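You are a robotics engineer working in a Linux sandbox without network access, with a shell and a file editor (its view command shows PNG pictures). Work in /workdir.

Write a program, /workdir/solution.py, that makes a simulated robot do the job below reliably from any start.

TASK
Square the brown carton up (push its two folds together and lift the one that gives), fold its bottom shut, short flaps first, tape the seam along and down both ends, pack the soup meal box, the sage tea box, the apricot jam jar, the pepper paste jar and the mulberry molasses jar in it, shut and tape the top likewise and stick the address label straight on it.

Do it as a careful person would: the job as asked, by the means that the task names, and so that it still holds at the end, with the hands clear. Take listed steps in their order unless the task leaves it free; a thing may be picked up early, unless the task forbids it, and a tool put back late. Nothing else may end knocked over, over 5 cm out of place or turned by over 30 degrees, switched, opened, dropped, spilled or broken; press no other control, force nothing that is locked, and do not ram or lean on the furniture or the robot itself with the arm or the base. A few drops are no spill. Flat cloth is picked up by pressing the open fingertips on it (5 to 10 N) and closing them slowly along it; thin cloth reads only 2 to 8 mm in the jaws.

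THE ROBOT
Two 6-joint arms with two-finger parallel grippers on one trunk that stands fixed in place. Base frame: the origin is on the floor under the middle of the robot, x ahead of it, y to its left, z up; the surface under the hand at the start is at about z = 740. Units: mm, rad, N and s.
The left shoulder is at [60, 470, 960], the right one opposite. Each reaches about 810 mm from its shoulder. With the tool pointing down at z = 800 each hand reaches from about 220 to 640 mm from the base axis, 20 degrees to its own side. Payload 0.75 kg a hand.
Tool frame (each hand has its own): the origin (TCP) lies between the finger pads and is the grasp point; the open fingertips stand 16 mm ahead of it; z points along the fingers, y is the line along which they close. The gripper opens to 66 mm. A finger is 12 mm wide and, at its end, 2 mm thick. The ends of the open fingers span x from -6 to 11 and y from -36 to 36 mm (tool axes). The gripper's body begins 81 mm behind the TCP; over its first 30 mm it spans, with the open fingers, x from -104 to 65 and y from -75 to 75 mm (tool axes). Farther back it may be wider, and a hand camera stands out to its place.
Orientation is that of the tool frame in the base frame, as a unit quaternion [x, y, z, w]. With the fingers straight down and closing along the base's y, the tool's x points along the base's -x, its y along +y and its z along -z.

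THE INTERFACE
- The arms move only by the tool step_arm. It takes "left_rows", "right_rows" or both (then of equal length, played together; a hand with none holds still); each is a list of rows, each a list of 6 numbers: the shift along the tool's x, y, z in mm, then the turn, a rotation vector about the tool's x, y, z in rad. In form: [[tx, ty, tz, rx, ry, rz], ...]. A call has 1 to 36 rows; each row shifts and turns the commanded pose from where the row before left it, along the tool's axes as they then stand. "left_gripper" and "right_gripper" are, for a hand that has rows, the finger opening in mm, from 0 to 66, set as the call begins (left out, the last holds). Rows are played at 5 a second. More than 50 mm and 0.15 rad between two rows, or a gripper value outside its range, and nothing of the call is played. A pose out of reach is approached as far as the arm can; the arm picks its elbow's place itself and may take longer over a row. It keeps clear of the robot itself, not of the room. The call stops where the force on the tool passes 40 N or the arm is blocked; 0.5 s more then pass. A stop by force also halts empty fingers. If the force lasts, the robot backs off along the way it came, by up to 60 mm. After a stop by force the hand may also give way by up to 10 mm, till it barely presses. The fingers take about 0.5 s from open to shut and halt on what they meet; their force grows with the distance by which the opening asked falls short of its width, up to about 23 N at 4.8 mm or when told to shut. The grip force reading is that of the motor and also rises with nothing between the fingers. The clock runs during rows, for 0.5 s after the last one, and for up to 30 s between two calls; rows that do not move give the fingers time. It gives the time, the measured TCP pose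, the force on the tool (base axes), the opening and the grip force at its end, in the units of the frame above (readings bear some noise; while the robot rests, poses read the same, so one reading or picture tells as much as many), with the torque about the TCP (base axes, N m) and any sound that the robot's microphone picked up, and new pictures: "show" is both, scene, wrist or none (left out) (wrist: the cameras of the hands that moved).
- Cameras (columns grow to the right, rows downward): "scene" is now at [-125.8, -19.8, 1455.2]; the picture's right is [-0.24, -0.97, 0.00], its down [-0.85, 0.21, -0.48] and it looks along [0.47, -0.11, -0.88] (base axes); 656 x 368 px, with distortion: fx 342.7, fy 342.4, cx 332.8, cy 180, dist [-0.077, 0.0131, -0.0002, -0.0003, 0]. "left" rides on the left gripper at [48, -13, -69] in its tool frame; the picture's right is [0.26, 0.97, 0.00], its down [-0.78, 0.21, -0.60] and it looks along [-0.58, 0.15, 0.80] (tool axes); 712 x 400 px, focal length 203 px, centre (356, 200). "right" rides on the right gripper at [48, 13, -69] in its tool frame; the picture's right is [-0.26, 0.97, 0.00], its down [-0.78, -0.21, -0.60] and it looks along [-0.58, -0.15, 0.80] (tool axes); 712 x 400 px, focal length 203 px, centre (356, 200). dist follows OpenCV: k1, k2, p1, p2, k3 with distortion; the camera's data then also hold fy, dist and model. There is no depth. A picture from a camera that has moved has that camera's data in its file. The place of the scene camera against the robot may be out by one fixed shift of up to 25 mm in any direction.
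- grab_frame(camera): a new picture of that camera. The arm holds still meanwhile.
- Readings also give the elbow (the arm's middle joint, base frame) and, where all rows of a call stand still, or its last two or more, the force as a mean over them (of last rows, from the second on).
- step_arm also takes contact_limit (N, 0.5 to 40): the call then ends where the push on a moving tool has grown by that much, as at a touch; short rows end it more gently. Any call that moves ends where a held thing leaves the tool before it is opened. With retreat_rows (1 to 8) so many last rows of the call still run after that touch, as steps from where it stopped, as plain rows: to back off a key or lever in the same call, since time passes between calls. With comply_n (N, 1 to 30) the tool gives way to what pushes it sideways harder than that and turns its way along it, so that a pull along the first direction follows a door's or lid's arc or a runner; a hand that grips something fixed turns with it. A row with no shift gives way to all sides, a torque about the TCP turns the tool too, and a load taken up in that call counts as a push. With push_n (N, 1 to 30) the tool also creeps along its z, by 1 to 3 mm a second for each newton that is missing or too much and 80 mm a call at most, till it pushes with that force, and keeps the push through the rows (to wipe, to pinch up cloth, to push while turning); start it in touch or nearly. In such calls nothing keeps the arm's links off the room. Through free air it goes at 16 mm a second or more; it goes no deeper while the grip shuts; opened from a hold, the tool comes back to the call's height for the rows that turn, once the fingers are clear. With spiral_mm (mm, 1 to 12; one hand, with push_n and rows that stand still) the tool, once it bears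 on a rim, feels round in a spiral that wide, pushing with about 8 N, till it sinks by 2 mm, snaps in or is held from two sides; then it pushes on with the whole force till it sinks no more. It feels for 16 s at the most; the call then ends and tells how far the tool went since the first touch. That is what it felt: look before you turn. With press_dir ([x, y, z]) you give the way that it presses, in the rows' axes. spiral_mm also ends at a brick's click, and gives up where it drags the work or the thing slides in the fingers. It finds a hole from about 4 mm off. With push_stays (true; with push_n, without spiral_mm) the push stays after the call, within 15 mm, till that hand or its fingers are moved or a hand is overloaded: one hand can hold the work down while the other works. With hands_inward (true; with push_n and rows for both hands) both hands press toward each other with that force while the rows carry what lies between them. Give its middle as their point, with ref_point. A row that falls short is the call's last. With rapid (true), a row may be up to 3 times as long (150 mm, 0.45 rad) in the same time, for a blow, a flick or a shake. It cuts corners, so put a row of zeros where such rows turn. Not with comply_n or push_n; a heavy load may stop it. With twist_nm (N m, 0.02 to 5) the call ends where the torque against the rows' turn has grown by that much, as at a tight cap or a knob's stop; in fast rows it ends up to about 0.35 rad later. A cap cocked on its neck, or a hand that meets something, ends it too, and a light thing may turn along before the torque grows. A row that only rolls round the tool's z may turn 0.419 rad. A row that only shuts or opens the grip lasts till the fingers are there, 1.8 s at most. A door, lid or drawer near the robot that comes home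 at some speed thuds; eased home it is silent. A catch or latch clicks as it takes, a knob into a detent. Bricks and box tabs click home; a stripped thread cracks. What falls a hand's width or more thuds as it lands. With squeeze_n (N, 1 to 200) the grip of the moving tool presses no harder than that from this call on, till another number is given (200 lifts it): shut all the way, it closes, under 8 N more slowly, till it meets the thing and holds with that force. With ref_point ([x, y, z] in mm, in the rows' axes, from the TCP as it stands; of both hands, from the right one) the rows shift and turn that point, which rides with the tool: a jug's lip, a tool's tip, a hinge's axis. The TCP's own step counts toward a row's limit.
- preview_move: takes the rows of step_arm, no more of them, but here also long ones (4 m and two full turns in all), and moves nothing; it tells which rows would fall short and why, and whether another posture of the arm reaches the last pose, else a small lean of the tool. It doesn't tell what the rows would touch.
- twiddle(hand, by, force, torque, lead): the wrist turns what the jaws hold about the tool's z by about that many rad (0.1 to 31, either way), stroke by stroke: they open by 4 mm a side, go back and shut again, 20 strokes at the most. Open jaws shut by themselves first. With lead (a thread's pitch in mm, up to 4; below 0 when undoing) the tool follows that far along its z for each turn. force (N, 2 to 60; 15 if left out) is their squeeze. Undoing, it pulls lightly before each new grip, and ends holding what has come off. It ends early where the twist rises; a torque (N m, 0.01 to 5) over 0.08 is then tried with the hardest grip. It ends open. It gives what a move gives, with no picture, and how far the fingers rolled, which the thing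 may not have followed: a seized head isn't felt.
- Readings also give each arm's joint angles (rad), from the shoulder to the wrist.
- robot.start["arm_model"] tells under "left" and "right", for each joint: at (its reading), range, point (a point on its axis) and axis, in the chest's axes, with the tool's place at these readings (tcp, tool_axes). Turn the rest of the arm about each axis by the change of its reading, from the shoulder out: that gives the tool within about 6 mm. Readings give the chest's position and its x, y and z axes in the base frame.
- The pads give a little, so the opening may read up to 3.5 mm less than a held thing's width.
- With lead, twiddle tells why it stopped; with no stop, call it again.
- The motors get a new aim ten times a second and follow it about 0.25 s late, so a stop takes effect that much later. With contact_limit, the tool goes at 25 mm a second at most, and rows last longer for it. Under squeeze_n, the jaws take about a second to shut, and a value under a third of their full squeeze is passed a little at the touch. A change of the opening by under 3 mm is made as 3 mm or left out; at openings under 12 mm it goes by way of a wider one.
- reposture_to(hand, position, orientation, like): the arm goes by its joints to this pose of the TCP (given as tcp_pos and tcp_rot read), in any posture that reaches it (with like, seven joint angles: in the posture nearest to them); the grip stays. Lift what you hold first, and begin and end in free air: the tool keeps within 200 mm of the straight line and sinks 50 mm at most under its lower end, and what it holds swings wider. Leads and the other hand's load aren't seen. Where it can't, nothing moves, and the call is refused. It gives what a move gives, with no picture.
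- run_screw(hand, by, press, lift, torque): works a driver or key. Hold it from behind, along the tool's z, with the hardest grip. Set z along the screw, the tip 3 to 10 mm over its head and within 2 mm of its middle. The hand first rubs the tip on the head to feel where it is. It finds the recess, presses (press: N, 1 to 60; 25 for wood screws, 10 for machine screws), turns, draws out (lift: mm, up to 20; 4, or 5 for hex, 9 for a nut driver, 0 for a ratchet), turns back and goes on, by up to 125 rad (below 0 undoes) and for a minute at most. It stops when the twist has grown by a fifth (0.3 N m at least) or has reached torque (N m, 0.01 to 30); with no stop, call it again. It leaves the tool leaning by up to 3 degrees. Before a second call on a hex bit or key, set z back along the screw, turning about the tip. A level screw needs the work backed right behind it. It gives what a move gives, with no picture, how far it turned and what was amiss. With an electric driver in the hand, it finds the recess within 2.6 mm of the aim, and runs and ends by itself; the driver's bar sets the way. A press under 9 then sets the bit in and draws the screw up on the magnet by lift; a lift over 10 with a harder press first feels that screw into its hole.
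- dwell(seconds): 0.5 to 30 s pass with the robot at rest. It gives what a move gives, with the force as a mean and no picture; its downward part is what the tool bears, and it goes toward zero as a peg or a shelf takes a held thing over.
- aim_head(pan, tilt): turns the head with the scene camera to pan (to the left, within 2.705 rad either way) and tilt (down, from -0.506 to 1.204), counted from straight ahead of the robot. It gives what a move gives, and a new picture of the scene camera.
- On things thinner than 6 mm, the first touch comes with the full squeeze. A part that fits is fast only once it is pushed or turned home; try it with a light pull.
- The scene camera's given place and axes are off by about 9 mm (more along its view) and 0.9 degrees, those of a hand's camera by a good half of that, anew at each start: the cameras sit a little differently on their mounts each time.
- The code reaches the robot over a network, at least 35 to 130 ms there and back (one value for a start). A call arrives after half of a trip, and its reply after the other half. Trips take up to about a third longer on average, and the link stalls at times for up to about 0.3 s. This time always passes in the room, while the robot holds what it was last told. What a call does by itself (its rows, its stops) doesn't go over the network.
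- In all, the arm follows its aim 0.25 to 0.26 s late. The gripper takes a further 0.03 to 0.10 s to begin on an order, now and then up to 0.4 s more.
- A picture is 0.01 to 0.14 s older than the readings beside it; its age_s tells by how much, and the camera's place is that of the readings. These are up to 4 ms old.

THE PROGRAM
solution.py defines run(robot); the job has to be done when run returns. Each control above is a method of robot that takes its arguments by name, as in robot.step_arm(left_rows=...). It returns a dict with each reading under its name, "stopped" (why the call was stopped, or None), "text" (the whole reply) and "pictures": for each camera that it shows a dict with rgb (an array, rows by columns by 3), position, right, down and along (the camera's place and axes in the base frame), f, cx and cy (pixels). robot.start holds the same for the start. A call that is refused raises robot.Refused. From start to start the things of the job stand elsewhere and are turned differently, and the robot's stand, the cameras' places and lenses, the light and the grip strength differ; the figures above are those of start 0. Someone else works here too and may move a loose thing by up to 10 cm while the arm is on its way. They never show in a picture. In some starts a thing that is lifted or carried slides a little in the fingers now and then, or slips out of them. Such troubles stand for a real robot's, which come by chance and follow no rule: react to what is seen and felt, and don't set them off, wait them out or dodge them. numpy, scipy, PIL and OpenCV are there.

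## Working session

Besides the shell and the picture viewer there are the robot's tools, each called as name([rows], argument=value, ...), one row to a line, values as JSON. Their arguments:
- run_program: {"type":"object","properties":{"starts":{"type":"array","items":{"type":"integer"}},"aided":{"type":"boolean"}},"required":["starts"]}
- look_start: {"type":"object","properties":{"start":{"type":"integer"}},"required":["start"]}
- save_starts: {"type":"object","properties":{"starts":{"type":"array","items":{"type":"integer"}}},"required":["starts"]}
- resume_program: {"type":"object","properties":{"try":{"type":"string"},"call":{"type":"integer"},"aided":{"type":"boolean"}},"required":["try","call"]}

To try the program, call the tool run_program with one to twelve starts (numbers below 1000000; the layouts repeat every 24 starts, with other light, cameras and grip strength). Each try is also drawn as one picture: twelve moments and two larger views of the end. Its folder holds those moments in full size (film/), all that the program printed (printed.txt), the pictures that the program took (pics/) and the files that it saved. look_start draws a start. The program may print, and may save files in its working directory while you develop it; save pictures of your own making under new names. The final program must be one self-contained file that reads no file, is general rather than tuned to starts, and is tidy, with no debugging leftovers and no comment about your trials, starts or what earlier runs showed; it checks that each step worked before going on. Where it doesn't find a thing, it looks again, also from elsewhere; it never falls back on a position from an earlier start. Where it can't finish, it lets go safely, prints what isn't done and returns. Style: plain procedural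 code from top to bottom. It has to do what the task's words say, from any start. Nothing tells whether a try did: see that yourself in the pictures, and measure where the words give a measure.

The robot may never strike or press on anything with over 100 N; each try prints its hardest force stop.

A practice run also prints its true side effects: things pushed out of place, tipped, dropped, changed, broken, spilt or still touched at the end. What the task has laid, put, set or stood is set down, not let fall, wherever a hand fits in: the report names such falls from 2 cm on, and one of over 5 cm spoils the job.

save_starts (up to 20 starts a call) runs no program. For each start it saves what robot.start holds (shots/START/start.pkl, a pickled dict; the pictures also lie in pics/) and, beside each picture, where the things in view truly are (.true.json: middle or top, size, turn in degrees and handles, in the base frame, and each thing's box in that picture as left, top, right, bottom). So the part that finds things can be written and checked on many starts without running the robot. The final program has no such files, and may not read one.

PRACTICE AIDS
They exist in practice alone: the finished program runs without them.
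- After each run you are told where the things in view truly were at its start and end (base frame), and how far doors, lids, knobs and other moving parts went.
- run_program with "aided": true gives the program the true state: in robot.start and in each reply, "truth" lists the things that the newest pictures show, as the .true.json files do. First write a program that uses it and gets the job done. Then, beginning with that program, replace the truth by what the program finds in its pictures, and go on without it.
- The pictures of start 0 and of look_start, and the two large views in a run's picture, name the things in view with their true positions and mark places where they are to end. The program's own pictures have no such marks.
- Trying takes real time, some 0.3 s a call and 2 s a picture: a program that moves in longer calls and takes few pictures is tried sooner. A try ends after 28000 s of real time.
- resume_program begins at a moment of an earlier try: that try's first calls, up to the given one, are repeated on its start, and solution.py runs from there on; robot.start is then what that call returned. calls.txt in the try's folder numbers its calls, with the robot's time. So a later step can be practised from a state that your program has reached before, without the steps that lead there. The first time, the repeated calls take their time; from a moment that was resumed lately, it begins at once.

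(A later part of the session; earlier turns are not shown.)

```bash
cd /workdir; cat src/b_see.py src/c_survey.py
```

```text
# ---------------------------------------------------------------- cameras

TABLE_COLOUR = vec(120, 145, 110)
EDGE_LOSS = 0.5  # pixels by which a thing's colour ends inside its shaded edge


def camera(shot):
    """A picture with its camera's true place, by the calibration in force."""
    if shot.name == 'scene':
        errors = state.errors['scene']
        position, axes, zoom = shot.position + errors[:3], matrix_of(errors[3:6]) @ shot.axes, 1 + errors[6]
    else:
        errors = state.errors[shot.name]
        read, true = forward(shot.name, shot.joints), forward(shot.name, shot.joints + errors[:6])
        position = true[0] + true[1] @ (read[1].T @ (shot.position - read[0]) + errors[6:9])
        axes, zoom = true[1] @ matrix_of(errors[9:]) @ read[1].T @ shot.axes, 1
    return SimpleNamespace(shot=shot, position=position, axes=axes, focal=shot.focal * zoom)


def look(name='scene'):
    """Take a picture, with its colours brought to a standard light."""
    if name != 'scene':
        call('dwell', seconds=0.5)
    data = call('grab_frame', camera=name)['pictures'][name]
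    view = camera(SimpleNamespace(
        name=name, rgb=cv2.GaussianBlur(np.float32(data['rgb']), (0, 0), 0.7),
        joints=None if name == 'scene' else joint_readings(name),
        position=vec(*data['position']), axes=np.column_stack([data['right'], data['down'], data['along']]),
        focal=vec(data['f'], data.get('fy', data['f'])), centre=vec(data['cx'], data['cy']),
        lens=data.get('dist', (0, 0))[:2]))
    if name not in state.gains:
        state.gains[name] = np.float32(TABLE_COLOUR / table_colour(view))
    view.shot.rgb *= state.gains[name]
    return view


def table_colour(view):
    spots = np.stack(np.meshgrid(range(300, 620, 8), range(-650, 330, 8), [TABLE]), -1)[:, :, 0]
    rgb = colours(view, project(view, spots)).reshape(-1, 3)
    rgb = rgb[rgb[:, 1] > 0.55 * np.percentile(rgb[:, 1], 90)]
    green = rgb[:, 1] / (rgb[:, 0] + 1)
    return np.median(rgb[green > np.percentile(green, 90) - 0.1], axis=0)


def bulge(view, flat):
    square = np.minimum((flat ** 2).sum(-1, keepdims=True), 3)
    return 1 + square * (view.shot.lens[0] + square * view.shot.lens[1])


def project(view, points):
    local = (points - view.position) @ view.axes
    flat = local[..., :2] / np.maximum(local[..., 2:], 5)
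    return flat * bulge(view, flat) * view.focal + view.shot.centre


def on_level(view, pixels, height):
    """Where the rays through these pixels meet a level plane."""
    flat = seen = (pixels - view.shot.centre) / view.focal
    for _ in range(8):
        flat = seen / bulge(view, flat)
    rays = flat @ view.axes[:, :2].T + view.axes[:, 2]
    return view.position + rays * (height - view.position[2]) / np.minimum(rays[..., 2:], -1e-3)


def colours(view, pixels):
    """The colours at a two-dimensional array of pixels; black outside the picture."""
    return cv2.remap(view.shot.rgb, np.float32(pixels - 0.5), None, cv2.INTER_LINEAR)


def looking(hand, eye, target, up):
    """The pose that has a hand's camera at eye and shows the target beyond the fingertips."""
    s = SIDE[hand]
    along = unit(vec(-0.38, 0.10 * s, 0.92))
    right = unit(np.cross(vec(-0.78, 0.21 * s, -0.60), along))
    ahead = unit(target - eye)
    across = unit(np.cross(up, ahead))
    axes = np.column_stack([across, np.cross(ahead, across), ahead]) @ np.vstack([right, np.cross(along, right), along])
    return eye - axes @ vec(48, -13 * s, -69), axes


# ---------------------------------------------------------------- finding things

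def paint(red=(-1, 1), blue=(-1, 1), bright=(0, 9999), contrast=(1, 1, 1)):
    """A class of colours, and the blend of channels in which it stands out from the table."""
    return SimpleNamespace(low=vec(red[0], blue[0], bright[0]), high=vec(red[1], blue[1], bright[1]),
                           contrast=vec(*contrast))


CARD = paint((0.015, 0.10), (-0.175, -0.06), (130, 700), (1, -0.83, 0))
GOLD = paint((0, 0.10), (-0.4, -0.18), contrast=(1, 0, -1.1))
RED = paint((0.21, 1), contrast=(1, -0.83, 0))
TAPE = paint((0.09, 0.2), (-0.4, -0.12), contrast=(1, -0.83, 0))
CREAM = paint((-0.03, 0.025), (-0.125, -0.055), (280, 9999), (1, -0.83, 0))
SAGE = paint((-0.12, -0.02), (-0.4, -0.125), contrast=(0, 0.76, -1))
WHITE = paint((-0.045, 0.02), (-0.075, 0.05), (470, 9999))
PAPER = paint((-0.05, 0.03), (-0.06, 0.05), (430, 9999))
BLACK = paint((-0.05, 0.04), (-0.05, 0.08), (0, 330))
GREEN = paint((-0.1, -0.045), (-0.125, -0.05), (200, 700))


def shows(rgb, colour):
    total = rgb.sum(-1)
    tint = np.stack([(rgb[..., 0] - rgb[..., 1]) / (total + 20), (rgb[..., 2] - rgb[..., 1]) / (total + 20), total], -1)
    return ((tint >= colour.low) & (tint <= colour.high)).all(-1)


def plan(view, height, middle=(450, -130), reach=(300, 680)):
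    """The picture as a map of a level plane, 2 mm to a cell: the cells' places and their colours."""
    x, y = (np.arange(m - r, m + r + 1, 2) for m, r in zip(middle, reach))
    places = np.stack(np.meshgrid(x, y, [height], indexing='ij'), -1)[:, :, 0]
    return places, colours(view, project(view, places))


def best_place(places, worth, size, yaws):
    """Where an oblong covers the most worth and has the least around it: (x, y, yaw) and the score."""
    radius = int(np.hypot(*size) / 4) + 6
    cells = 2.0 * np.stack(np.mgrid[-radius:radius + 1, -radius:radius + 1], -1)
    best = None, -np.inf
    for yaw in yaws:
        outside = (np.abs(cells @ rot_z(yaw)[:2, :2]) - vec(*size) / 2).max(-1)
        core, rim = outside < 0, (outside > 2) & (outside < 10)
        kernel = np.float32(core / core.sum() - 0.5 * rim / rim.sum())
        score = cv2.filter2D(np.float32(worth), -1, kernel, borderType=cv2.BORDER_CONSTANT)
        cell = np.unravel_index(score.argmax(), score.shape)
        if score[cell] > best[1]:
            best = vec(*places[cell][:2], yaw), score[cell]
    return best


def oblong(x, y, z):
    """A level face from the spans of x and y."""
    return np.array([(x[0], y[0], z), (x[1], y[0], z), (x[1], y[1], z), (x[0], y[1], z)], float)


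def prism(base, height):
    """The faces of an upright solid over a convex ring of points."""
    up, ring = vec(0, 0, height), np.vstack([base, base[:1]])
    sides = [(a, b, b + up, a + up) for a, b in itertools.pairwise(ring)]
    return np.array(sides + [ring[[0, k, k + 1, k + 2]] + up for k in range(1, len(base) - 1, 2)])


def circle(radius, z):
    return np.array([(radius * cos(a), radius * sin(a), z) for a in range(0, 360, 20)])


def placed(faces, x, y, yaw=0):
    return faces @ rot_z(yaw).T + vec(x, y, 0)


def silhouette(view, faces, scale=1):
    cover = np.zeros(scale * np.array(view.shot.rgb.shape[:2]), np.uint8)
    for face in project(view, faces):
        cv2.fillConvexPoly(cover, np.int32(np.clip(scale * face, -20000, 20000)), 1)
    return cover


def outline(view, faces):
    """Points on the outline that these faces have in a picture, as blends of their corners."""
    corners, cover = faces.reshape(-1, 3), silhouette(view, faces, 4)
    blends, ways = [], []
    for a in range(len(corners)):
        b = a + 1 if a % 4 < 3 else a - 3
        count = max(1, int(np.linalg.norm(corners[b] - corners[a]) / 8))
        for part in (np.arange(count) + 0.5) / count:
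            blends.append(np.bincount([a, b], [1 - part, part], len(corners)))
            ways.append(corners[b] - corners[a])
    blends = np.array(blends)
    points = blends @ corners
    pixels = project(view, points)
    normals = unit(project(view, points + 0.01 * np.array(ways)) - pixels + 1e-9)[:, ::-1] * vec(1, -1)
    sides = np.float32(4 * (pixels[:, None] + 0.6 * np.stack([normals, -normals], 1)))
    covered = np.int8(cv2.remap(cover, sides, None, cv2.INTER_NEAREST))
    outward = covered[:, 1] - covered[:, 0]
    keep = (outward != 0) & ((points - view.position) @ view.axes[:, 2] > 30)
    return blends[keep], pixels[keep], (normals * outward[:, None])[keep]


def find_edges(view, faces, colour, reach):
    """Look across an outline for where the thing's colour ends; what the robot hides is left out."""
    blends, pixels, outward = outline(view, faces)
    if not len(pixels):
        return SimpleNamespace(blends=blends, pixels=pixels, outward=outward, in_sight=0)
    steps = np.arange(-reach - 3, reach + 4)
    grid = pixels[:, None] + outward[:, None] * steps[:, None]
    rgb = np.mean([colours(view, grid + k * outward[:, None, ::-1] * vec(1, -1)) for k in (-1, 0, 1)], 0)
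    level, inside, hidden = rgb @ colour.contrast, shows(rgb, colour), shows(rgb, BLACK)
    drop = level[:, 2:-4] - level[:, 4:-2]
    within, beyond = inside[:, :-6] | inside[:, 1:-5], ~(inside | hidden)[:, 6:]
    score = drop * within * beyond * (1 - 0.3 * np.abs(steps[3:-3]) / reach)
    rows, best = np.arange(len(pixels)), np.clip(score.argmax(1), 1, 2 * reach - 1)
    before, peak, after = (drop[rows, best + k] for k in (-1, 0, 1))
    offset = best - reach + np.clip(0.5 * (before - after) / np.minimum(before - 2 * peak + after, -1e-3), -1, 1)
    found = score[rows, best] > 4
    return SimpleNamespace(blends=blends[found], pixels=(pixels + outward * (offset[:, None] + EDGE_LOSS))[found],
                           outward=outward[found], in_sight=(found | ~hidden.any(1)).sum())


def fit(model, guess, spread, reaches):
    """Adjust a model's figures till its outlines lie on the pictures' edges.

    model(figures) gives a list of (view, faces, colour); spread tells how far each figure may be from
    its guess. The result is the figures and the share of the outlines in sight that lies on an edge.
    """
    figures, spread = vec(*guess), vec(*spread)
    for reach in reaches:
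        edges = [find_edges(*part, reach) for part in model(figures)]

        def misses(trial):
            return np.concatenate([((project(view, edge.blends @ faces.reshape(-1, 3)) - edge.pixels) * edge.outward).sum(1)
                                   for (view, faces, _), edge in zip(model(trial), edges)])

        for _ in range(2):
            miss = misses(figures)
            slopes = np.array([misses(figures + 1e-3 * step) - miss for step in np.diag(spread)]) * 1e3
            weighted = slopes / (1 + (4 * miss / reach) ** 2) / max(1, 0.2 * reach) ** 2
            figures = figures - spread * np.linalg.solve(weighted @ slopes.T + np.eye(len(spread)),
                                                         weighted @ miss + (figures - guess) / spread)
    return figures, (np.abs(misses(figures)) < 0.6 * reach).sum() / max(12, sum(edge.in_sight for edge in edges))


# ---------------------------------------------------------------- survey and calibration

# The flat carton about the middle of its lower long wall; its folds lie at y = 110 and y = -260.
FLAT = np.concatenate([prism(oblong((-127.5, 127.5), (-108, 111), TABLE + 1), 3.5),
                       prism(oblong((-127.5, 127.5), (-261, -42), TABLE + 9.5), 3.5),
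                       [oblong((-124, 124), (-42, 111), TABLE + 9) + np.outer((3, 3, -2.5, -2.5), (0, 0, 1))],
                       [oblong((-124, 124), (-261, -108), TABLE + 4) + np.outer((3.5, 3.5, -3, -3), (0, 0, 1))]])
# The red parts of the lying tape gun about the middle of its handle.
GUN = np.concatenate([prism(oblong((-64, 65), (-12.5, 8.5), TABLE + 16), 27.5),
                      prism(circle(36, TABLE + 52.5) + vec(126, 25, 0), 3)])
LABEL = np.array([oblong((-57.5, 57.5), (-38.5, 38.5), TABLE + 75)])
LID = prism(circle(26, TABLE + 50), 11)
GOODS = {'soup meal box': (52, 85, 28), 'sage tea box': (50, 80, 26), 'apricot jam jar': (52, 52, 61),
         'pepper paste jar': (52, 52, 61), 'mulberry molasses jar': (52, 52, 61)}
JARS = [name for name in GOODS if 'jar' in name]


def shape_of(name):
    """The faces and the colour by which a thing is measured."""
    if name in JARS:
        return LID, GOLD
    if name in GOODS:
        width, length, height = GOODS[name]
        box = prism(oblong((-width / 2, width / 2), (-length / 2, length / 2), TABLE), height)
        return box, SAGE if 'tea' in name else CREAM
    return {'flat carton': (FLAT, CARD), 'tape gun': (GUN, RED), 'label': (LABEL, PAPER)}[name]


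def measure(view, name, guess):
    """x, y and yaw of a thing that is roughly at guess; None if its outline is not there."""
    faces, colour = shape_of(name)
    place, share = fit(lambda f: [(view, placed(faces, *f), colour)], guess, (12, 12, 0.1 if name in JARS else 8),
                       (5, 4, 3) if view.shot.name == 'scene' and name in GOODS else (14, 7, 3))
    return place if share > 0.3 else None


def find_flat_carton(view):
    places, rgb = plan(view, TABLE + 8)
    (x, y, yaw), score = best_place(places, shows(rgb, CARD), (254, 372), range(-60, 61, 5))
    return measure(view, 'flat carton', (x - 75 * sin(yaw), y + 75 * cos(yaw), yaw)) if score > 0.4 else None


def find_gun(view):
    places, rgb = plan(view, TABLE + 40)
    guess, score = best_place(places, shows(rgb, RED), (130, 26), range(-60, 61, 5))
    return measure(view, 'tape gun', guess) if score > 0.4 else None


def find_label(view):
    places, rgb = plan(view, TABLE + 75, (560, 80), (160, 300))
    paper = cv2.morphologyEx(np.uint8(shows(rgb, PAPER)), cv2.MORPH_CLOSE, np.ones((7, 7)))
    guess, score = best_place(places, paper - 1.0 * shows(rgb, BLACK), (114, 76), range(-60, 61, 5))
    return measure(view, 'label', guess) if score > 0.7 else None


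def find_leaflet(view):
    """The room behind the foot of the stand-up leaflet."""
    places, rgb = plan(view, TABLE, (720, -130), (190, 600))
    paper = cv2.morphologyEx(np.uint8(shows(rgb, PAPER)), cv2.MORPH_CLOSE, np.ones((9, 25))) > 0
    foot = paper[10:] & ~paper[:-10] & np.roll(paper, -30, 0)[10:]
    (x, y, yaw), _ = best_place(places[10:], foot, (20, 280), range(-40, 41, 4))
    return block((x + 60 * cos(yaw), y + 60 * sin(yaw)), yaw, (70, 165), TABLE + 230)


def find_good(view, name, near=None, but=()):
    """x, y and yaw of a box, or of any jar, that stands on the table outside the blocks in but; or None."""
    size = GOODS[name]
    level = TABLE + (size[2] - 2 if name in JARS else size[2] / 2 + 4)
    places, rgb = plan(view, level, *([(450, 120), (220, 320)] if near is None else [near[:2], (140, 140)]))
    if name in JARS:
        worth = 1.0 * shows(rgb, GOLD)
    else:
        sage = shows(rgb, SAGE)
        by_sage = cv2.blur(np.float32(sage), (23, 23)) > 0.07
        worth = 1.0 * (sage | shows(rgb, CREAM) | shows(rgb, WHITE)) * (by_sage if 'tea' in name else ~by_sage)
    worth[places[..., 0] < state.table_front + 10] = 0
    for thing in but:
        worth[beside(places, thing) < 0] = 0
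    guess, score = best_place(places, worth, size[:2], [0] if name in JARS else range(-90, 90, 10))
    return measure(view, name, guess) if score > 0.35 else None


def jar_tint(view, place):
    """How much redder and yellower than grey the filling of a jar is."""
    toward = heading(view.position[:2] - place[:2])
    spots = [[vec(*place[:2], TABLE + z) + 25 * rot_z(toward + a)[:, 0] for a in range(-60, 61, 8)] for z in range(8, 44, 3)]
    red, green, blue = colours(view, project(view, np.array(spots))).reshape(-1, 3).T
    tints = np.column_stack([red - green, green - blue]) / (red + green + blue + 20)[:, None]
    return tints[np.argsort(tints @ vec(1, -0.6))[-15:]].mean(0)


def note_place(name, place):
    """Enter where a thing stands, and the room that it takes."""
    state.places[name] = x, y, yaw = place = vec(*place)
    if name in GOODS:
        state.things[name] = block(place, yaw, vec(*GOODS[name][:2]) / 2, TABLE + GOODS[name][2])
    else:
        middle, half, top = {'flat carton': ((0, -75), (128, 187), 14), 'tape gun': ((90, 17), (155, 63), 58),
                             'label': ((15, 0), (72, 60), 76)}[name]
        state.things[name] = block(placed(vec(*middle, 0), x, y, yaw), yaw, half, TABLE + top)


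def views_from_elsewhere():
    """A picture from the head, and then more from other places for as long as they are asked for."""
    yield look()
    for pan, tilt in ((0.1, 0.9), (-0.55, 0.9), (-0.25, 0.93)):
        call('aim_head', pan=pan, tilt=tilt)
        yield look()
    for hand, y in (('left', 250), ('left', 20), ('right', -450)):
        travel(hand, looking(hand, vec(340, y + 60 * SIDE[hand], 1060), vec(460, y, TABLE), vec(1, 0, 0)))
        view = look(hand)
        park(hand)
        yield view


def survey():
    """Find the carton, the gun, the label and the goods."""
    finders = {'flat carton': find_flat_carton, 'tape gun': find_gun, 'label': find_label}
    for view in views_from_elsewhere():
        if 'leaflet' not in state.things:
            state.things['leaflet'] = find_leaflet(view)
            places, rgb = plan(view, TABLE, (300, -100), (150, 350))
            state.table_front = places[np.argmax(shows(rgb, GREEN).mean(1) > 0.25), 0, 0]
        for name in [*finders, *JARS, 'sage tea box', 'soup meal box']:
            if name not in state.places:
                known = [thing for other, thing in state.things.items() if other != 'unknown']
                place = finders[name](view) if name in finders else find_good(view, name, but=known)
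                if place is not None:
                    note_place(name, place)
        missing = [name for name in [*finders, *GOODS] if name not in state.places]
        if not missing:
            break
    else:
        raise Trouble(f'the {missing[0]} is nowhere to be seen')
    del state.things['unknown']
    jars = sorted((state.places[name] for name in JARS), key=lambda place: jar_tint(view, place)[0])
    jars[1:] = sorted(jars[1:], key=lambda place: heading(jar_tint(view, place)))
    for name, place in zip(reversed(JARS), jars):
        note_place(name, place)


def viewpoints(hand, target, count):
    """Postures that show the target to a hand's camera and differ as much as they can."""
    choices = []
    for x, y, z, up in itertools.product(range(230, 500, 60), range(-560, 261, 80), (930, 1000, 1070), range(0, 360, 45)):
        distance = np.linalg.norm(vec(x, y, z) - target)
        if distance < min(2 * (z - TABLE), 420 + 40 * SIDE[hand]):
            pose = looking(hand, vec(x, y, z), target, rot_z(up)[:, 0])
            joints, points = inverse(hand, pose), hull(pose)
            if (joint_room(joints) > 0.25 and joints[4] > 0.4 and abs(joints[3]) < 1.5
                    and points[:, 2].min() > TABLE + 140 and 150 < points[:, 0].min() and points[:, 0].max() < 560):
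                choices.append(joints)
    chosen = choices[:1]
    while len(chosen) < count:
        gaps = np.linalg.norm((np.array(choices)[:, None] - chosen) * vec(2, 2, 2, 1.5, 2, 0.7), axis=2)
        chosen.append(choices[gaps.min(1).argmax()])
    return sorted(chosen, key=lambda joints: joints[5])


def calibrate():
    """Work out how the arms' readings and the cameras' given places are off, from views of the flat carton."""
    for view in views_from_elsewhere():
        place = find_flat_carton(view)
        if place is not None:
            break
    else:
        raise Trouble('the carton is nowhere to be seen')
    shots = [view.shot]
    for hand in SIDE:
        for joints in viewpoints(hand, placed(vec(0, -75, TABLE), *place), 7):
            travel(hand, forward(hand, joints))
            shots.append(look(hand).shot)
        park(hand)
    share = fit_errors(shots, place)
    for hand in SIDE:
        state.aim[hand] = pose_now(hand)
    return share


def fit_errors(shots, place):
    """Adjust the joints' zeros and the cameras' mounts till all pictures show the flat carton in one place."""
    def model(figures):
        state.errors = dict(zip(('scene', 'left', 'right'), np.split(figures[3:], (7, 19))))
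        return [(camera(shot), placed(FLAT, *figures[:3]), CARD) for shot in shots]

    arm = (0.02, 0.015, 0.015, 0.05, 0.035, 0.035, 4, 4, 5, 0.006, 0.006, 0.006)
    figures, share = fit(model, (*place, *np.zeros(31)), (25, 25, 3, 10, 10, 12, 0.01, 0.01, 0.01, 0.015, *arm, *arm),
                         (36, 20, 10, 5, 3, 3))
    model(figures)
    return share
```

```bash
cd /workdir; cat src/d_carton.py src/e_erect.py src/f_close.py
```

```text
# ---------------------------------------------------------------- seeing the open carton

BOTTOM_RIM, TOP_RIM = TABLE + 177, TABLE + 101  # the long flaps' hinges when that end is up
OPEN, SHUT = vec(0, 0, 0, 0), vec(90, 90, 90, 90)  # angles of the near, left, far and right flap
LYING = None


def carton_faces(rim, upper, lower, skew):
    """The standing carton with these flap angles at its ends or, with no rim, the carton on its side."""
    ring = np.array([(x * cos(skew), y + x * sin(skew), 0) for x, y in ((-78, -113), (-78, 113), (78, 113), (78, -113))])
    faces = []
    for k, (a, b) in enumerate(zip(ring, np.roll(ring, -1, 0))):
        along, hinge = unit(b - a), vec(0, 0, 47 if k % 2 else 50.5)
        faces.append((a - hinge, b - hinge, b + hinge, a + hinge))
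        for sign, angle in ((1, upper[k]), (-1, lower[k])):
            flap = 77 * (sin(angle) * np.cross(along, vec(0, 0, 1)) + vec(0, 0, sign * cos(angle)))
            c, d = a + 4 * along + sign * hinge, b - 4 * along + sign * hinge
            faces.append((c, d, d + flap, c + flap))
    if rim is LYING:
        return np.array(faces) @ rot_y(-90).T + vec(0, 78 * sin(skew), TABLE + 78.5 * cos(skew))
    return np.array(faces) + vec(0, 0, rim - 50.5)


def match_carton(view, faces, guess):
    """Roughly where near guess these faces best cover cardboard and leave the table free."""
    rgb = view.shot.rgb
    worth = np.float32(shows(rgb, CARD) | shows(rgb, TAPE)) - np.float32(shows(rgb, GREEN))
    middle, best = vec(*guess[:2], faces[..., 2].mean()), (-np.inf, guess)
    for turn in range(-30, 31, 10):
        cover = np.float32(silhouette(view, placed(faces, *guess[:2], guess[2] + turn)))
        score = cv2.matchTemplate(np.pad(worth, 70), cover, cv2.TM_CCORR) / np.sqrt(cover.sum()) - 0.05 * abs(turn)
        shift = vec(*np.unravel_index(score.argmax(), score.shape))[::-1] - 70
        if score.max() > best[0]:
            best = score.max(), vec(*on_level(view, project(view, middle) + shift, middle[2])[:2], guess[2] + turn)
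    return best[1]


def note_carton(top, spread=0):
    state.things['carton'] = block(state.carton, state.carton[2], (80 + spread, 115 + spread), top)


def locate_carton(rim, upper=OPEN, lower=None, loose=3):
    """Measure the carton's place; tells its skew and the angles of its upper flaps, which may be loose degrees off."""
    lower = (SHUT if rim == TOP_RIM else OPEN) if lower is None else lower
    for view in views_from_elsewhere():
        guess = match_carton(view, carton_faces(rim, upper, lower, 0), state.carton)
        figures, share = fit(lambda f: [(view, placed(carton_faces(rim, f[4:], lower, f[3]), *f[:3]), CARD)],
                             (*guess, 0, *upper), (15, 15, 8, 15 if rim is LYING else 3, *[loose] * 4), (16, 9, 5, 3))
        if share > 0.5:
            state.carton = figures[:3]
            faces = carton_faces(rim, figures[4:], lower, figures[3]).reshape(-1, 3)
            low, high = faces.min(0), faces.max(0)
            state.things['carton'] = block(placed((low + high) / 2, *state.carton), figures[2], (high - low)[:2] / 2, high[2])
            return figures[3], figures[4:]
    raise Trouble('the carton is not as it should be')


# ---------------------------------------------------------------- setting the carton up

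def locate_flat_carton():
    for view in views_from_elsewhere():
        place = find_flat_carton(view)
        if place is not None:
            note_place('flat carton', place)
            return place
    raise Trouble('the flat carton is nowhere to be seen')


def drag_flat_carton():
    """Slide the flat carton under two fingertips to where both hands have room at its folds."""
    gun = state.places['tape gun']
    goal = vec(max(320, gun[0] - 70), gun[1] + 433, 0)
    for _ in range(6):
        park('right')
        place = locate_flat_carton()
        if (np.abs(place - goal) < (15, 15, 5)).all():
            return

        def over(part, height=0):
            x, y, yaw = place + part * (goal - place)
            return tip_at(placed(vec(0, -75, TABLE + 12 + height), x, y, yaw), facing(90 + yaw))

        travel('right', over(0, 70))
        set_grip('right', 66)
        height = touch_down('right', over(0))
        pull = vec(*3 * unit(goal - place)[:2], -10)
        go('right', [pressing('right', over(part, height), pull) for part in np.linspace(0, 1, 8)], step=10, turn=0.04)
        go('right', raised(pose_now('right'), 70), step=15)
    raise Trouble('the flat carton cannot be slid into place')


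def fold_aim(hand, place, level, angle, force=0, off=0):
    """A hand's aim at its fold of the lying carton, whose short walls stand at this angle and bear this force.

    The left hand is a stop on the table; the right one has the upper edge of its fingertips in the fold's
    notch. The carton is let slide to the right as it rises.
    """
    bending = np.interp(angle, (5, 20), (0, 4)) * (force > 0)
    push = force * vec(0, cos(angle), -sin(angle)) + bending * vec(0, sin(angle), cos(angle))
    if hand == 'left':
        axes, tip = facing(-90, np.interp(angle, (40, 90), (35, 44)), -90), TIP
        point, push = vec(0, 113 + off, level), vec(0, -push[1], -2 - 0.4 * push[1])
    else:
        axes, tip = facing(90, np.interp(angle, (40, 130), (36, 0))), (-6, 0, 16)
        point = vec(0, -111 - 150 * cos(angle) - off, level + 2 + 150 * sin(angle))
    frame, slide = rot_z(place[2]), vec(0, np.interp(angle, (15, 50), (0, 50)), 0)
    return pressing(hand, tip_at(placed(point - slide, *place), frame @ axes, tip), frame @ push, tip)


def square_up(last=138):
    """Push the folds together, lift the right one and bend the walls past square, for they spring back."""
    place, level = locate_flat_carton(), {}

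    def push(hands, *stages):
        return move({hand: [fold_aim(hand, place, level[hand], *stage) for stage in stages] for hand in hands}, step=6)

    for hand in SIDE:
        pose = fold_aim(hand, place, TABLE, 2, off=16)
        travel(hand, raised(pose, 70))
        set_grip(hand, 0 if hand == 'left' else 66)
        level[hand] = TABLE + touch_down(hand, pose)
    push(SIDE, (2, 0), (2, 10), (10, 10), (12, 20), (15, 20), (25, 13), (40, 9))
    span = np.linalg.norm(backed(pose_now('left'), -16)[0] - backed(pose_now('right'), -16)[0])
    push(SIDE, (50, 9), (60, 10), (70, 12), (80, 15), (93, 17))
    go('left', [raised(fold_aim('left', place, level['left'], 93, off=off), height) for off, height in ((22, 6), (90, 110))], step=15)
    park('left')
    push(['right'], (100, 16), (110, 13), (120, 10), (130, 8), (last, 8))
    call('dwell', seconds=4); look()
    push(['right'], *((angle, 3) for angle in (130, 120, 110, 100)))
    nudge('right', (0, -20, 50))
    park('right')
    del state.things['flat carton']
    state.carton = place - 55 * rot_z(place[2])[:, 1]
    print('span', span, locate_carton(LYING))


def stand_up(rim, x, y):
    """Take the lying carton by its upper near flap and stand it on its far end, with that flap's hinge at rim."""
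    place = state.carton
    start = placed(vec(-50.5, 0, TABLE + 155), *place)
    end = vec(x + 77, y, rim)

    def holding(hinge, yaw, pitch, back=35):
        return backed((hinge, rot_z(yaw) @ rot_y(pitch) @ facing(10, 90, -90)), back)

    travel('right', raised(holding(start, place[2], 25, 130), 60))
    set_grip('right', 66)
    go('right', [raised(holding(start, place[2], 25, back), -12) for back in (120, 35)], step=15)
    go('right', holding(start, place[2], 25), step=4, wait=3, grip=0); look()
    if opening('right') < 1:
        raise Trouble('the flap was missed')
    state.load['right'] = 1, (0, 0, 90)
    go('right', [holding(start + vec(20, 0, 40), place[2], 35), holding(vec(end[0] - 70, y, 970), 0, 55),
                 holding(vec(end[0] - 25, y, max(960, rim + 75)), 0, 80), holding(end + vec(0, 0, 50), 0, 96)], step=15); look()
    go('right', [holding(end + vec(0, 0, 20), 0, 96), holding(end + vec(0, 0, -2), 0, 92)], step=6); look()
    state.load['right'] = NO_LOAD
    set_grip('right', 66)
    go('right', backed(state.aim['right'], 90))
    state.carton = vec(x, y, 0)
    note_carton(rim + 77)
    park('right')


def turn_over():
    """Press both hands on the ends of the carton, whose taped bottom is up, and roll it away onto its side."""
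    locate_carton(BOTTOM_RIM, SHUT)
    place = state.carton
    start = placed(vec(-48, 0, 0), *place)

    def aim(hand, tilt, height, off=0, force=0, pitch=84):
        s, part = SIDE[hand], sin(tilt)
        frame = rot_z((1 - part) * place[2])
        middle = start + part * (vec(400, -190, 0) - start) + vec(0, 0, TABLE + 148 * cos(tilt) + 126 * sin(tilt) + height)
        axes = frame @ rot_x(s * (90 - pitch)) @ rot_y(15 + tilt) @ facing(-90 * s, 90)
        return pressing(hand, tip_at(middle + s * (113.5 + off) * frame[:, 1], axes), -s * force * frame[:, 1])

    def both(*stages, **options):
        move({hand: [aim(hand, *stage) for stage in stages] for hand in SIDE}, **options)

    for hand in SIDE:
        travel(hand, aim(hand, 0, 130, 57, 0, 60))
        set_grip(hand, 36)
    both((0, 0, 32), step=20)
    both((0, 0), (0, 0, 0, 12), step=5); look()
    both(*((tilt, 25, 0, 12) for tilt in range(0, 41, 10)), step=10, turn=0.07); look()
    both(*((tilt, 25, 0, 12) for tilt in range(50, 91, 10)), step=10, turn=0.07); look()
    both((90, -6, 0, 12), (90, -6), (90, -6, 37), step=6); look()
    both((90, 134, 77, 0, 60))
    state.carton = vec(378, -190, 0)
    note_carton(TABLE + 160, 50)
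    park('left', 'right')
    locate_carton(LYING, OPEN, SHUT)


# ---------------------------------------------------------------- folding the flaps

NEAR, LEFT, FAR, RIGHT = range(4)
SPREAD = vec(-55, -55, -55, -55)


def flap_aim(hand, rim, side, angle, radius, axes, off=6, force=0, shift=(0, 0, 0), tip=TIP):
    """A hand's aim with a fingertip off a flap's outer face, this far from the hinge, pushing inward."""
    frame, outward, up = rot_z(state.carton[2]), rot_z(180 - 90 * side)[:, 0], vec(0, 0, 1)
    hinge = rim * up + (112 * outward - 3.5 * up if side in (LEFT, RIGHT) else 77 * outward)
    normal = cos(angle) * outward + sin(angle) * up
    point = hinge + radius * (cos(angle) * up - sin(angle) * outward) + off * normal + shift
    return pressing(hand, tip_at(placed(point, *state.carton), frame @ axes, tip), -force * frame @ normal, tip)


def spread_flaps():
    """Bend the top flaps outward, pair by pair, to make room for the hand."""
    _, angles = locate_carton(TOP_RIM, loose=10)
    for sides, last, force in (({'left': LEFT, 'right': RIGHT}, -102, 3), ({'left': NEAR, 'right': FAR}, -90, 6)):
        def aim(hand, angle, push=0, height=0):
            return raised(flap_aim(hand, TOP_RIM, sides[hand], angle, 56, facing(-90 * SIDE[hand], 28), -4, -push), height)

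        def both(*stages, **options):
            move({hand: [aim(hand, *stage) for stage in stages] for hand in SIDE}, **options)

        first = max(angles[side] for side in sides.values()) + 20
        for hand in SIDE:
            travel(hand, aim(hand, first, 0, 70))
            set_grip(hand, 0)
        both((first,), step=15); look()
        both((first - 15,), *((angle, force) for angle in np.linspace(first - 30, last, 8)), step=9); look()
        both((-70,), (-45,), (-20,), (0, 0, 70), step=15)
    park('left', 'right')
    locate_carton(TOP_RIM, SPREAD, loose=10)


def fold_short_flaps(rim, angles):
    """Fold the short flaps with one finger each, and with the other fingers the near flap, which pins them."""
    def on_short(hand, part, off=6, force=0, x=-48, roll=0, width=66):
        side, s = LEFT if hand == 'left' else RIGHT, SIDE[hand]
        radius = 58 - 22 * part + 0.7 * max(0, off - 8)
        return flap_aim(hand, rim, side, angles[side] + part * (95 - angles[side]), radius,
                        facing(-90 * s, 60 + roll / 12, -s * roll), off, force, (x, 0, 0), (0, s * width / 2, 16))

    def on_near(hand, angle, roll, force=0, off=5):
        s = SIDE[hand]
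        return flap_aim(hand, rim, NEAR, angle, 59, facing(-90 * s, 60 + roll / 12, -s * roll), off, force,
                        (0, 76 * s, 0), (0, -23 * s, 16))

    def both(aim, *stages, **options):
        if move({hand: [aim(hand, *stage) for stage in stages] for hand in SIDE}, **options):
            raise Trouble('the short flaps do not go down')

    for hand in SIDE:
        travel(hand, raised(on_short(hand, 0, 45), 40))
        set_grip(hand, 66)
    both(on_short, (0, 45), (0, 8), *((part, 6, 5) for part in np.linspace(0.1, 1, 10)), step=9); look()
    both(on_short, *((1, 5, 4, x, roll, 46) for x, roll in ((-47, 15), (-47, 45), (-46, 70), (-44, 90))), grip=46); look()
    both(on_near, (45, 62, 1), (53, 40, 1.5), step=6); look()
    both(on_near, (65, 22, 2), (80, 4, 3), (90, -4, 5), step=6); look()
    call('dwell', seconds=5)
    both(on_near, (75, 5), (55, 5), (45, 5, 0, 20), step=10)
    move({hand: raised(backed(state.aim[hand], 70), 30) for hand in SIDE}, step=15)
    park('left', 'right')


def bend_long_flaps(rim, hands, angles, last, force, seconds=0):
    """Push the near flap inward with the left hand, the far one with the right, and keep them there a while."""
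    def aim(hand, part, off=6, push=0):
        side = NEAR if hand == 'left' else FAR
        angle = angles[side] + part * (last - angles[side])
        radius = np.interp(angle, (30, 90), (60, 48)) + 0.6 * max(0, off - 8)
        yaw = 90 * side + np.interp(angle, (-50, 0), (-61, -50))
        return flap_aim(hand, rim, side, angle, radius, facing(yaw, 48), off, push)

    def push(*stages, **options):
        if move({hand: [aim(hand, *stage) for stage in stages] for hand in hands}, **options):
            raise Trouble('the long flaps do not go down')

    for hand in hands:
        travel(hand, raised(aim(hand, 0, 35), 50))
        set_grip(hand, 0)
    push((0, 35), (0, 8), step=12)
    push(*((part, 6, force) for part in np.linspace(0.1, 1, 9)), step=9); look()
    if seconds:
        call('dwell', seconds=seconds)
    push((0.75,), (0.5,), (0.3, 25), step=12)
    move({hand: raised(state.aim[hand], 50) for hand in hands})
    park(*hands)


def hold_pose(rim, angle=90, off=6, radius=30):
    """The left hand's pose with its fingertips on the near flap."""
    return flap_aim('left', rim, NEAR, angle, radius, facing(-38, 50), off, shift=(0, 45, 0), tip=(0, 20, 16))


def hold_shut(rim, angle):
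    """Press the near flap down from this angle with the left hand, which also keeps the carton in place."""
    travel('left', backed(hold_pose(rim, angle, 25), 70))
    set_grip('left', 40)
    go('left', hold_pose(rim, angle, 25), step=15)
    hold = hold_pose(rim)
    go('left', [pressing('left', hold_pose(rim, a), vec(0, 0, -2)) for a in np.linspace(angle, 90, 5)]
       + [pressing('left', hold, vec(0, 0, -18))], step=5)
    return hold


def lift_off(hold):
    go('left', [raised(hold, 10), backed(raised(hold, 25), 70)], step=15)
    park('left')


def fold_shut(rim):
    """Fold the short flaps and then the long ones, which spring back half way."""
    angles = OPEN
    if rim == TOP_RIM:
        _, angles = locate_carton(rim, SPREAD, loose=10)
        bend_long_flaps(rim, SIDE, angles, 7, 2)
        angles = angles * (0, 1, 0, 1) - (14, 0, 20, 0)
    _, angles = locate_carton(rim, angles, loose=6)
    fold_short_flaps(rim, angles)
    _, angles = locate_carton(rim, vec(45, 88, angles[FAR], 88))
    hold = hold_shut(rim, angles[NEAR])
    bend_long_flaps(rim, ['right'], angles, 92, 6, 30)
    lift_off(hold)
    locate_carton(rim, vec(52, 90, 52, 90))
```

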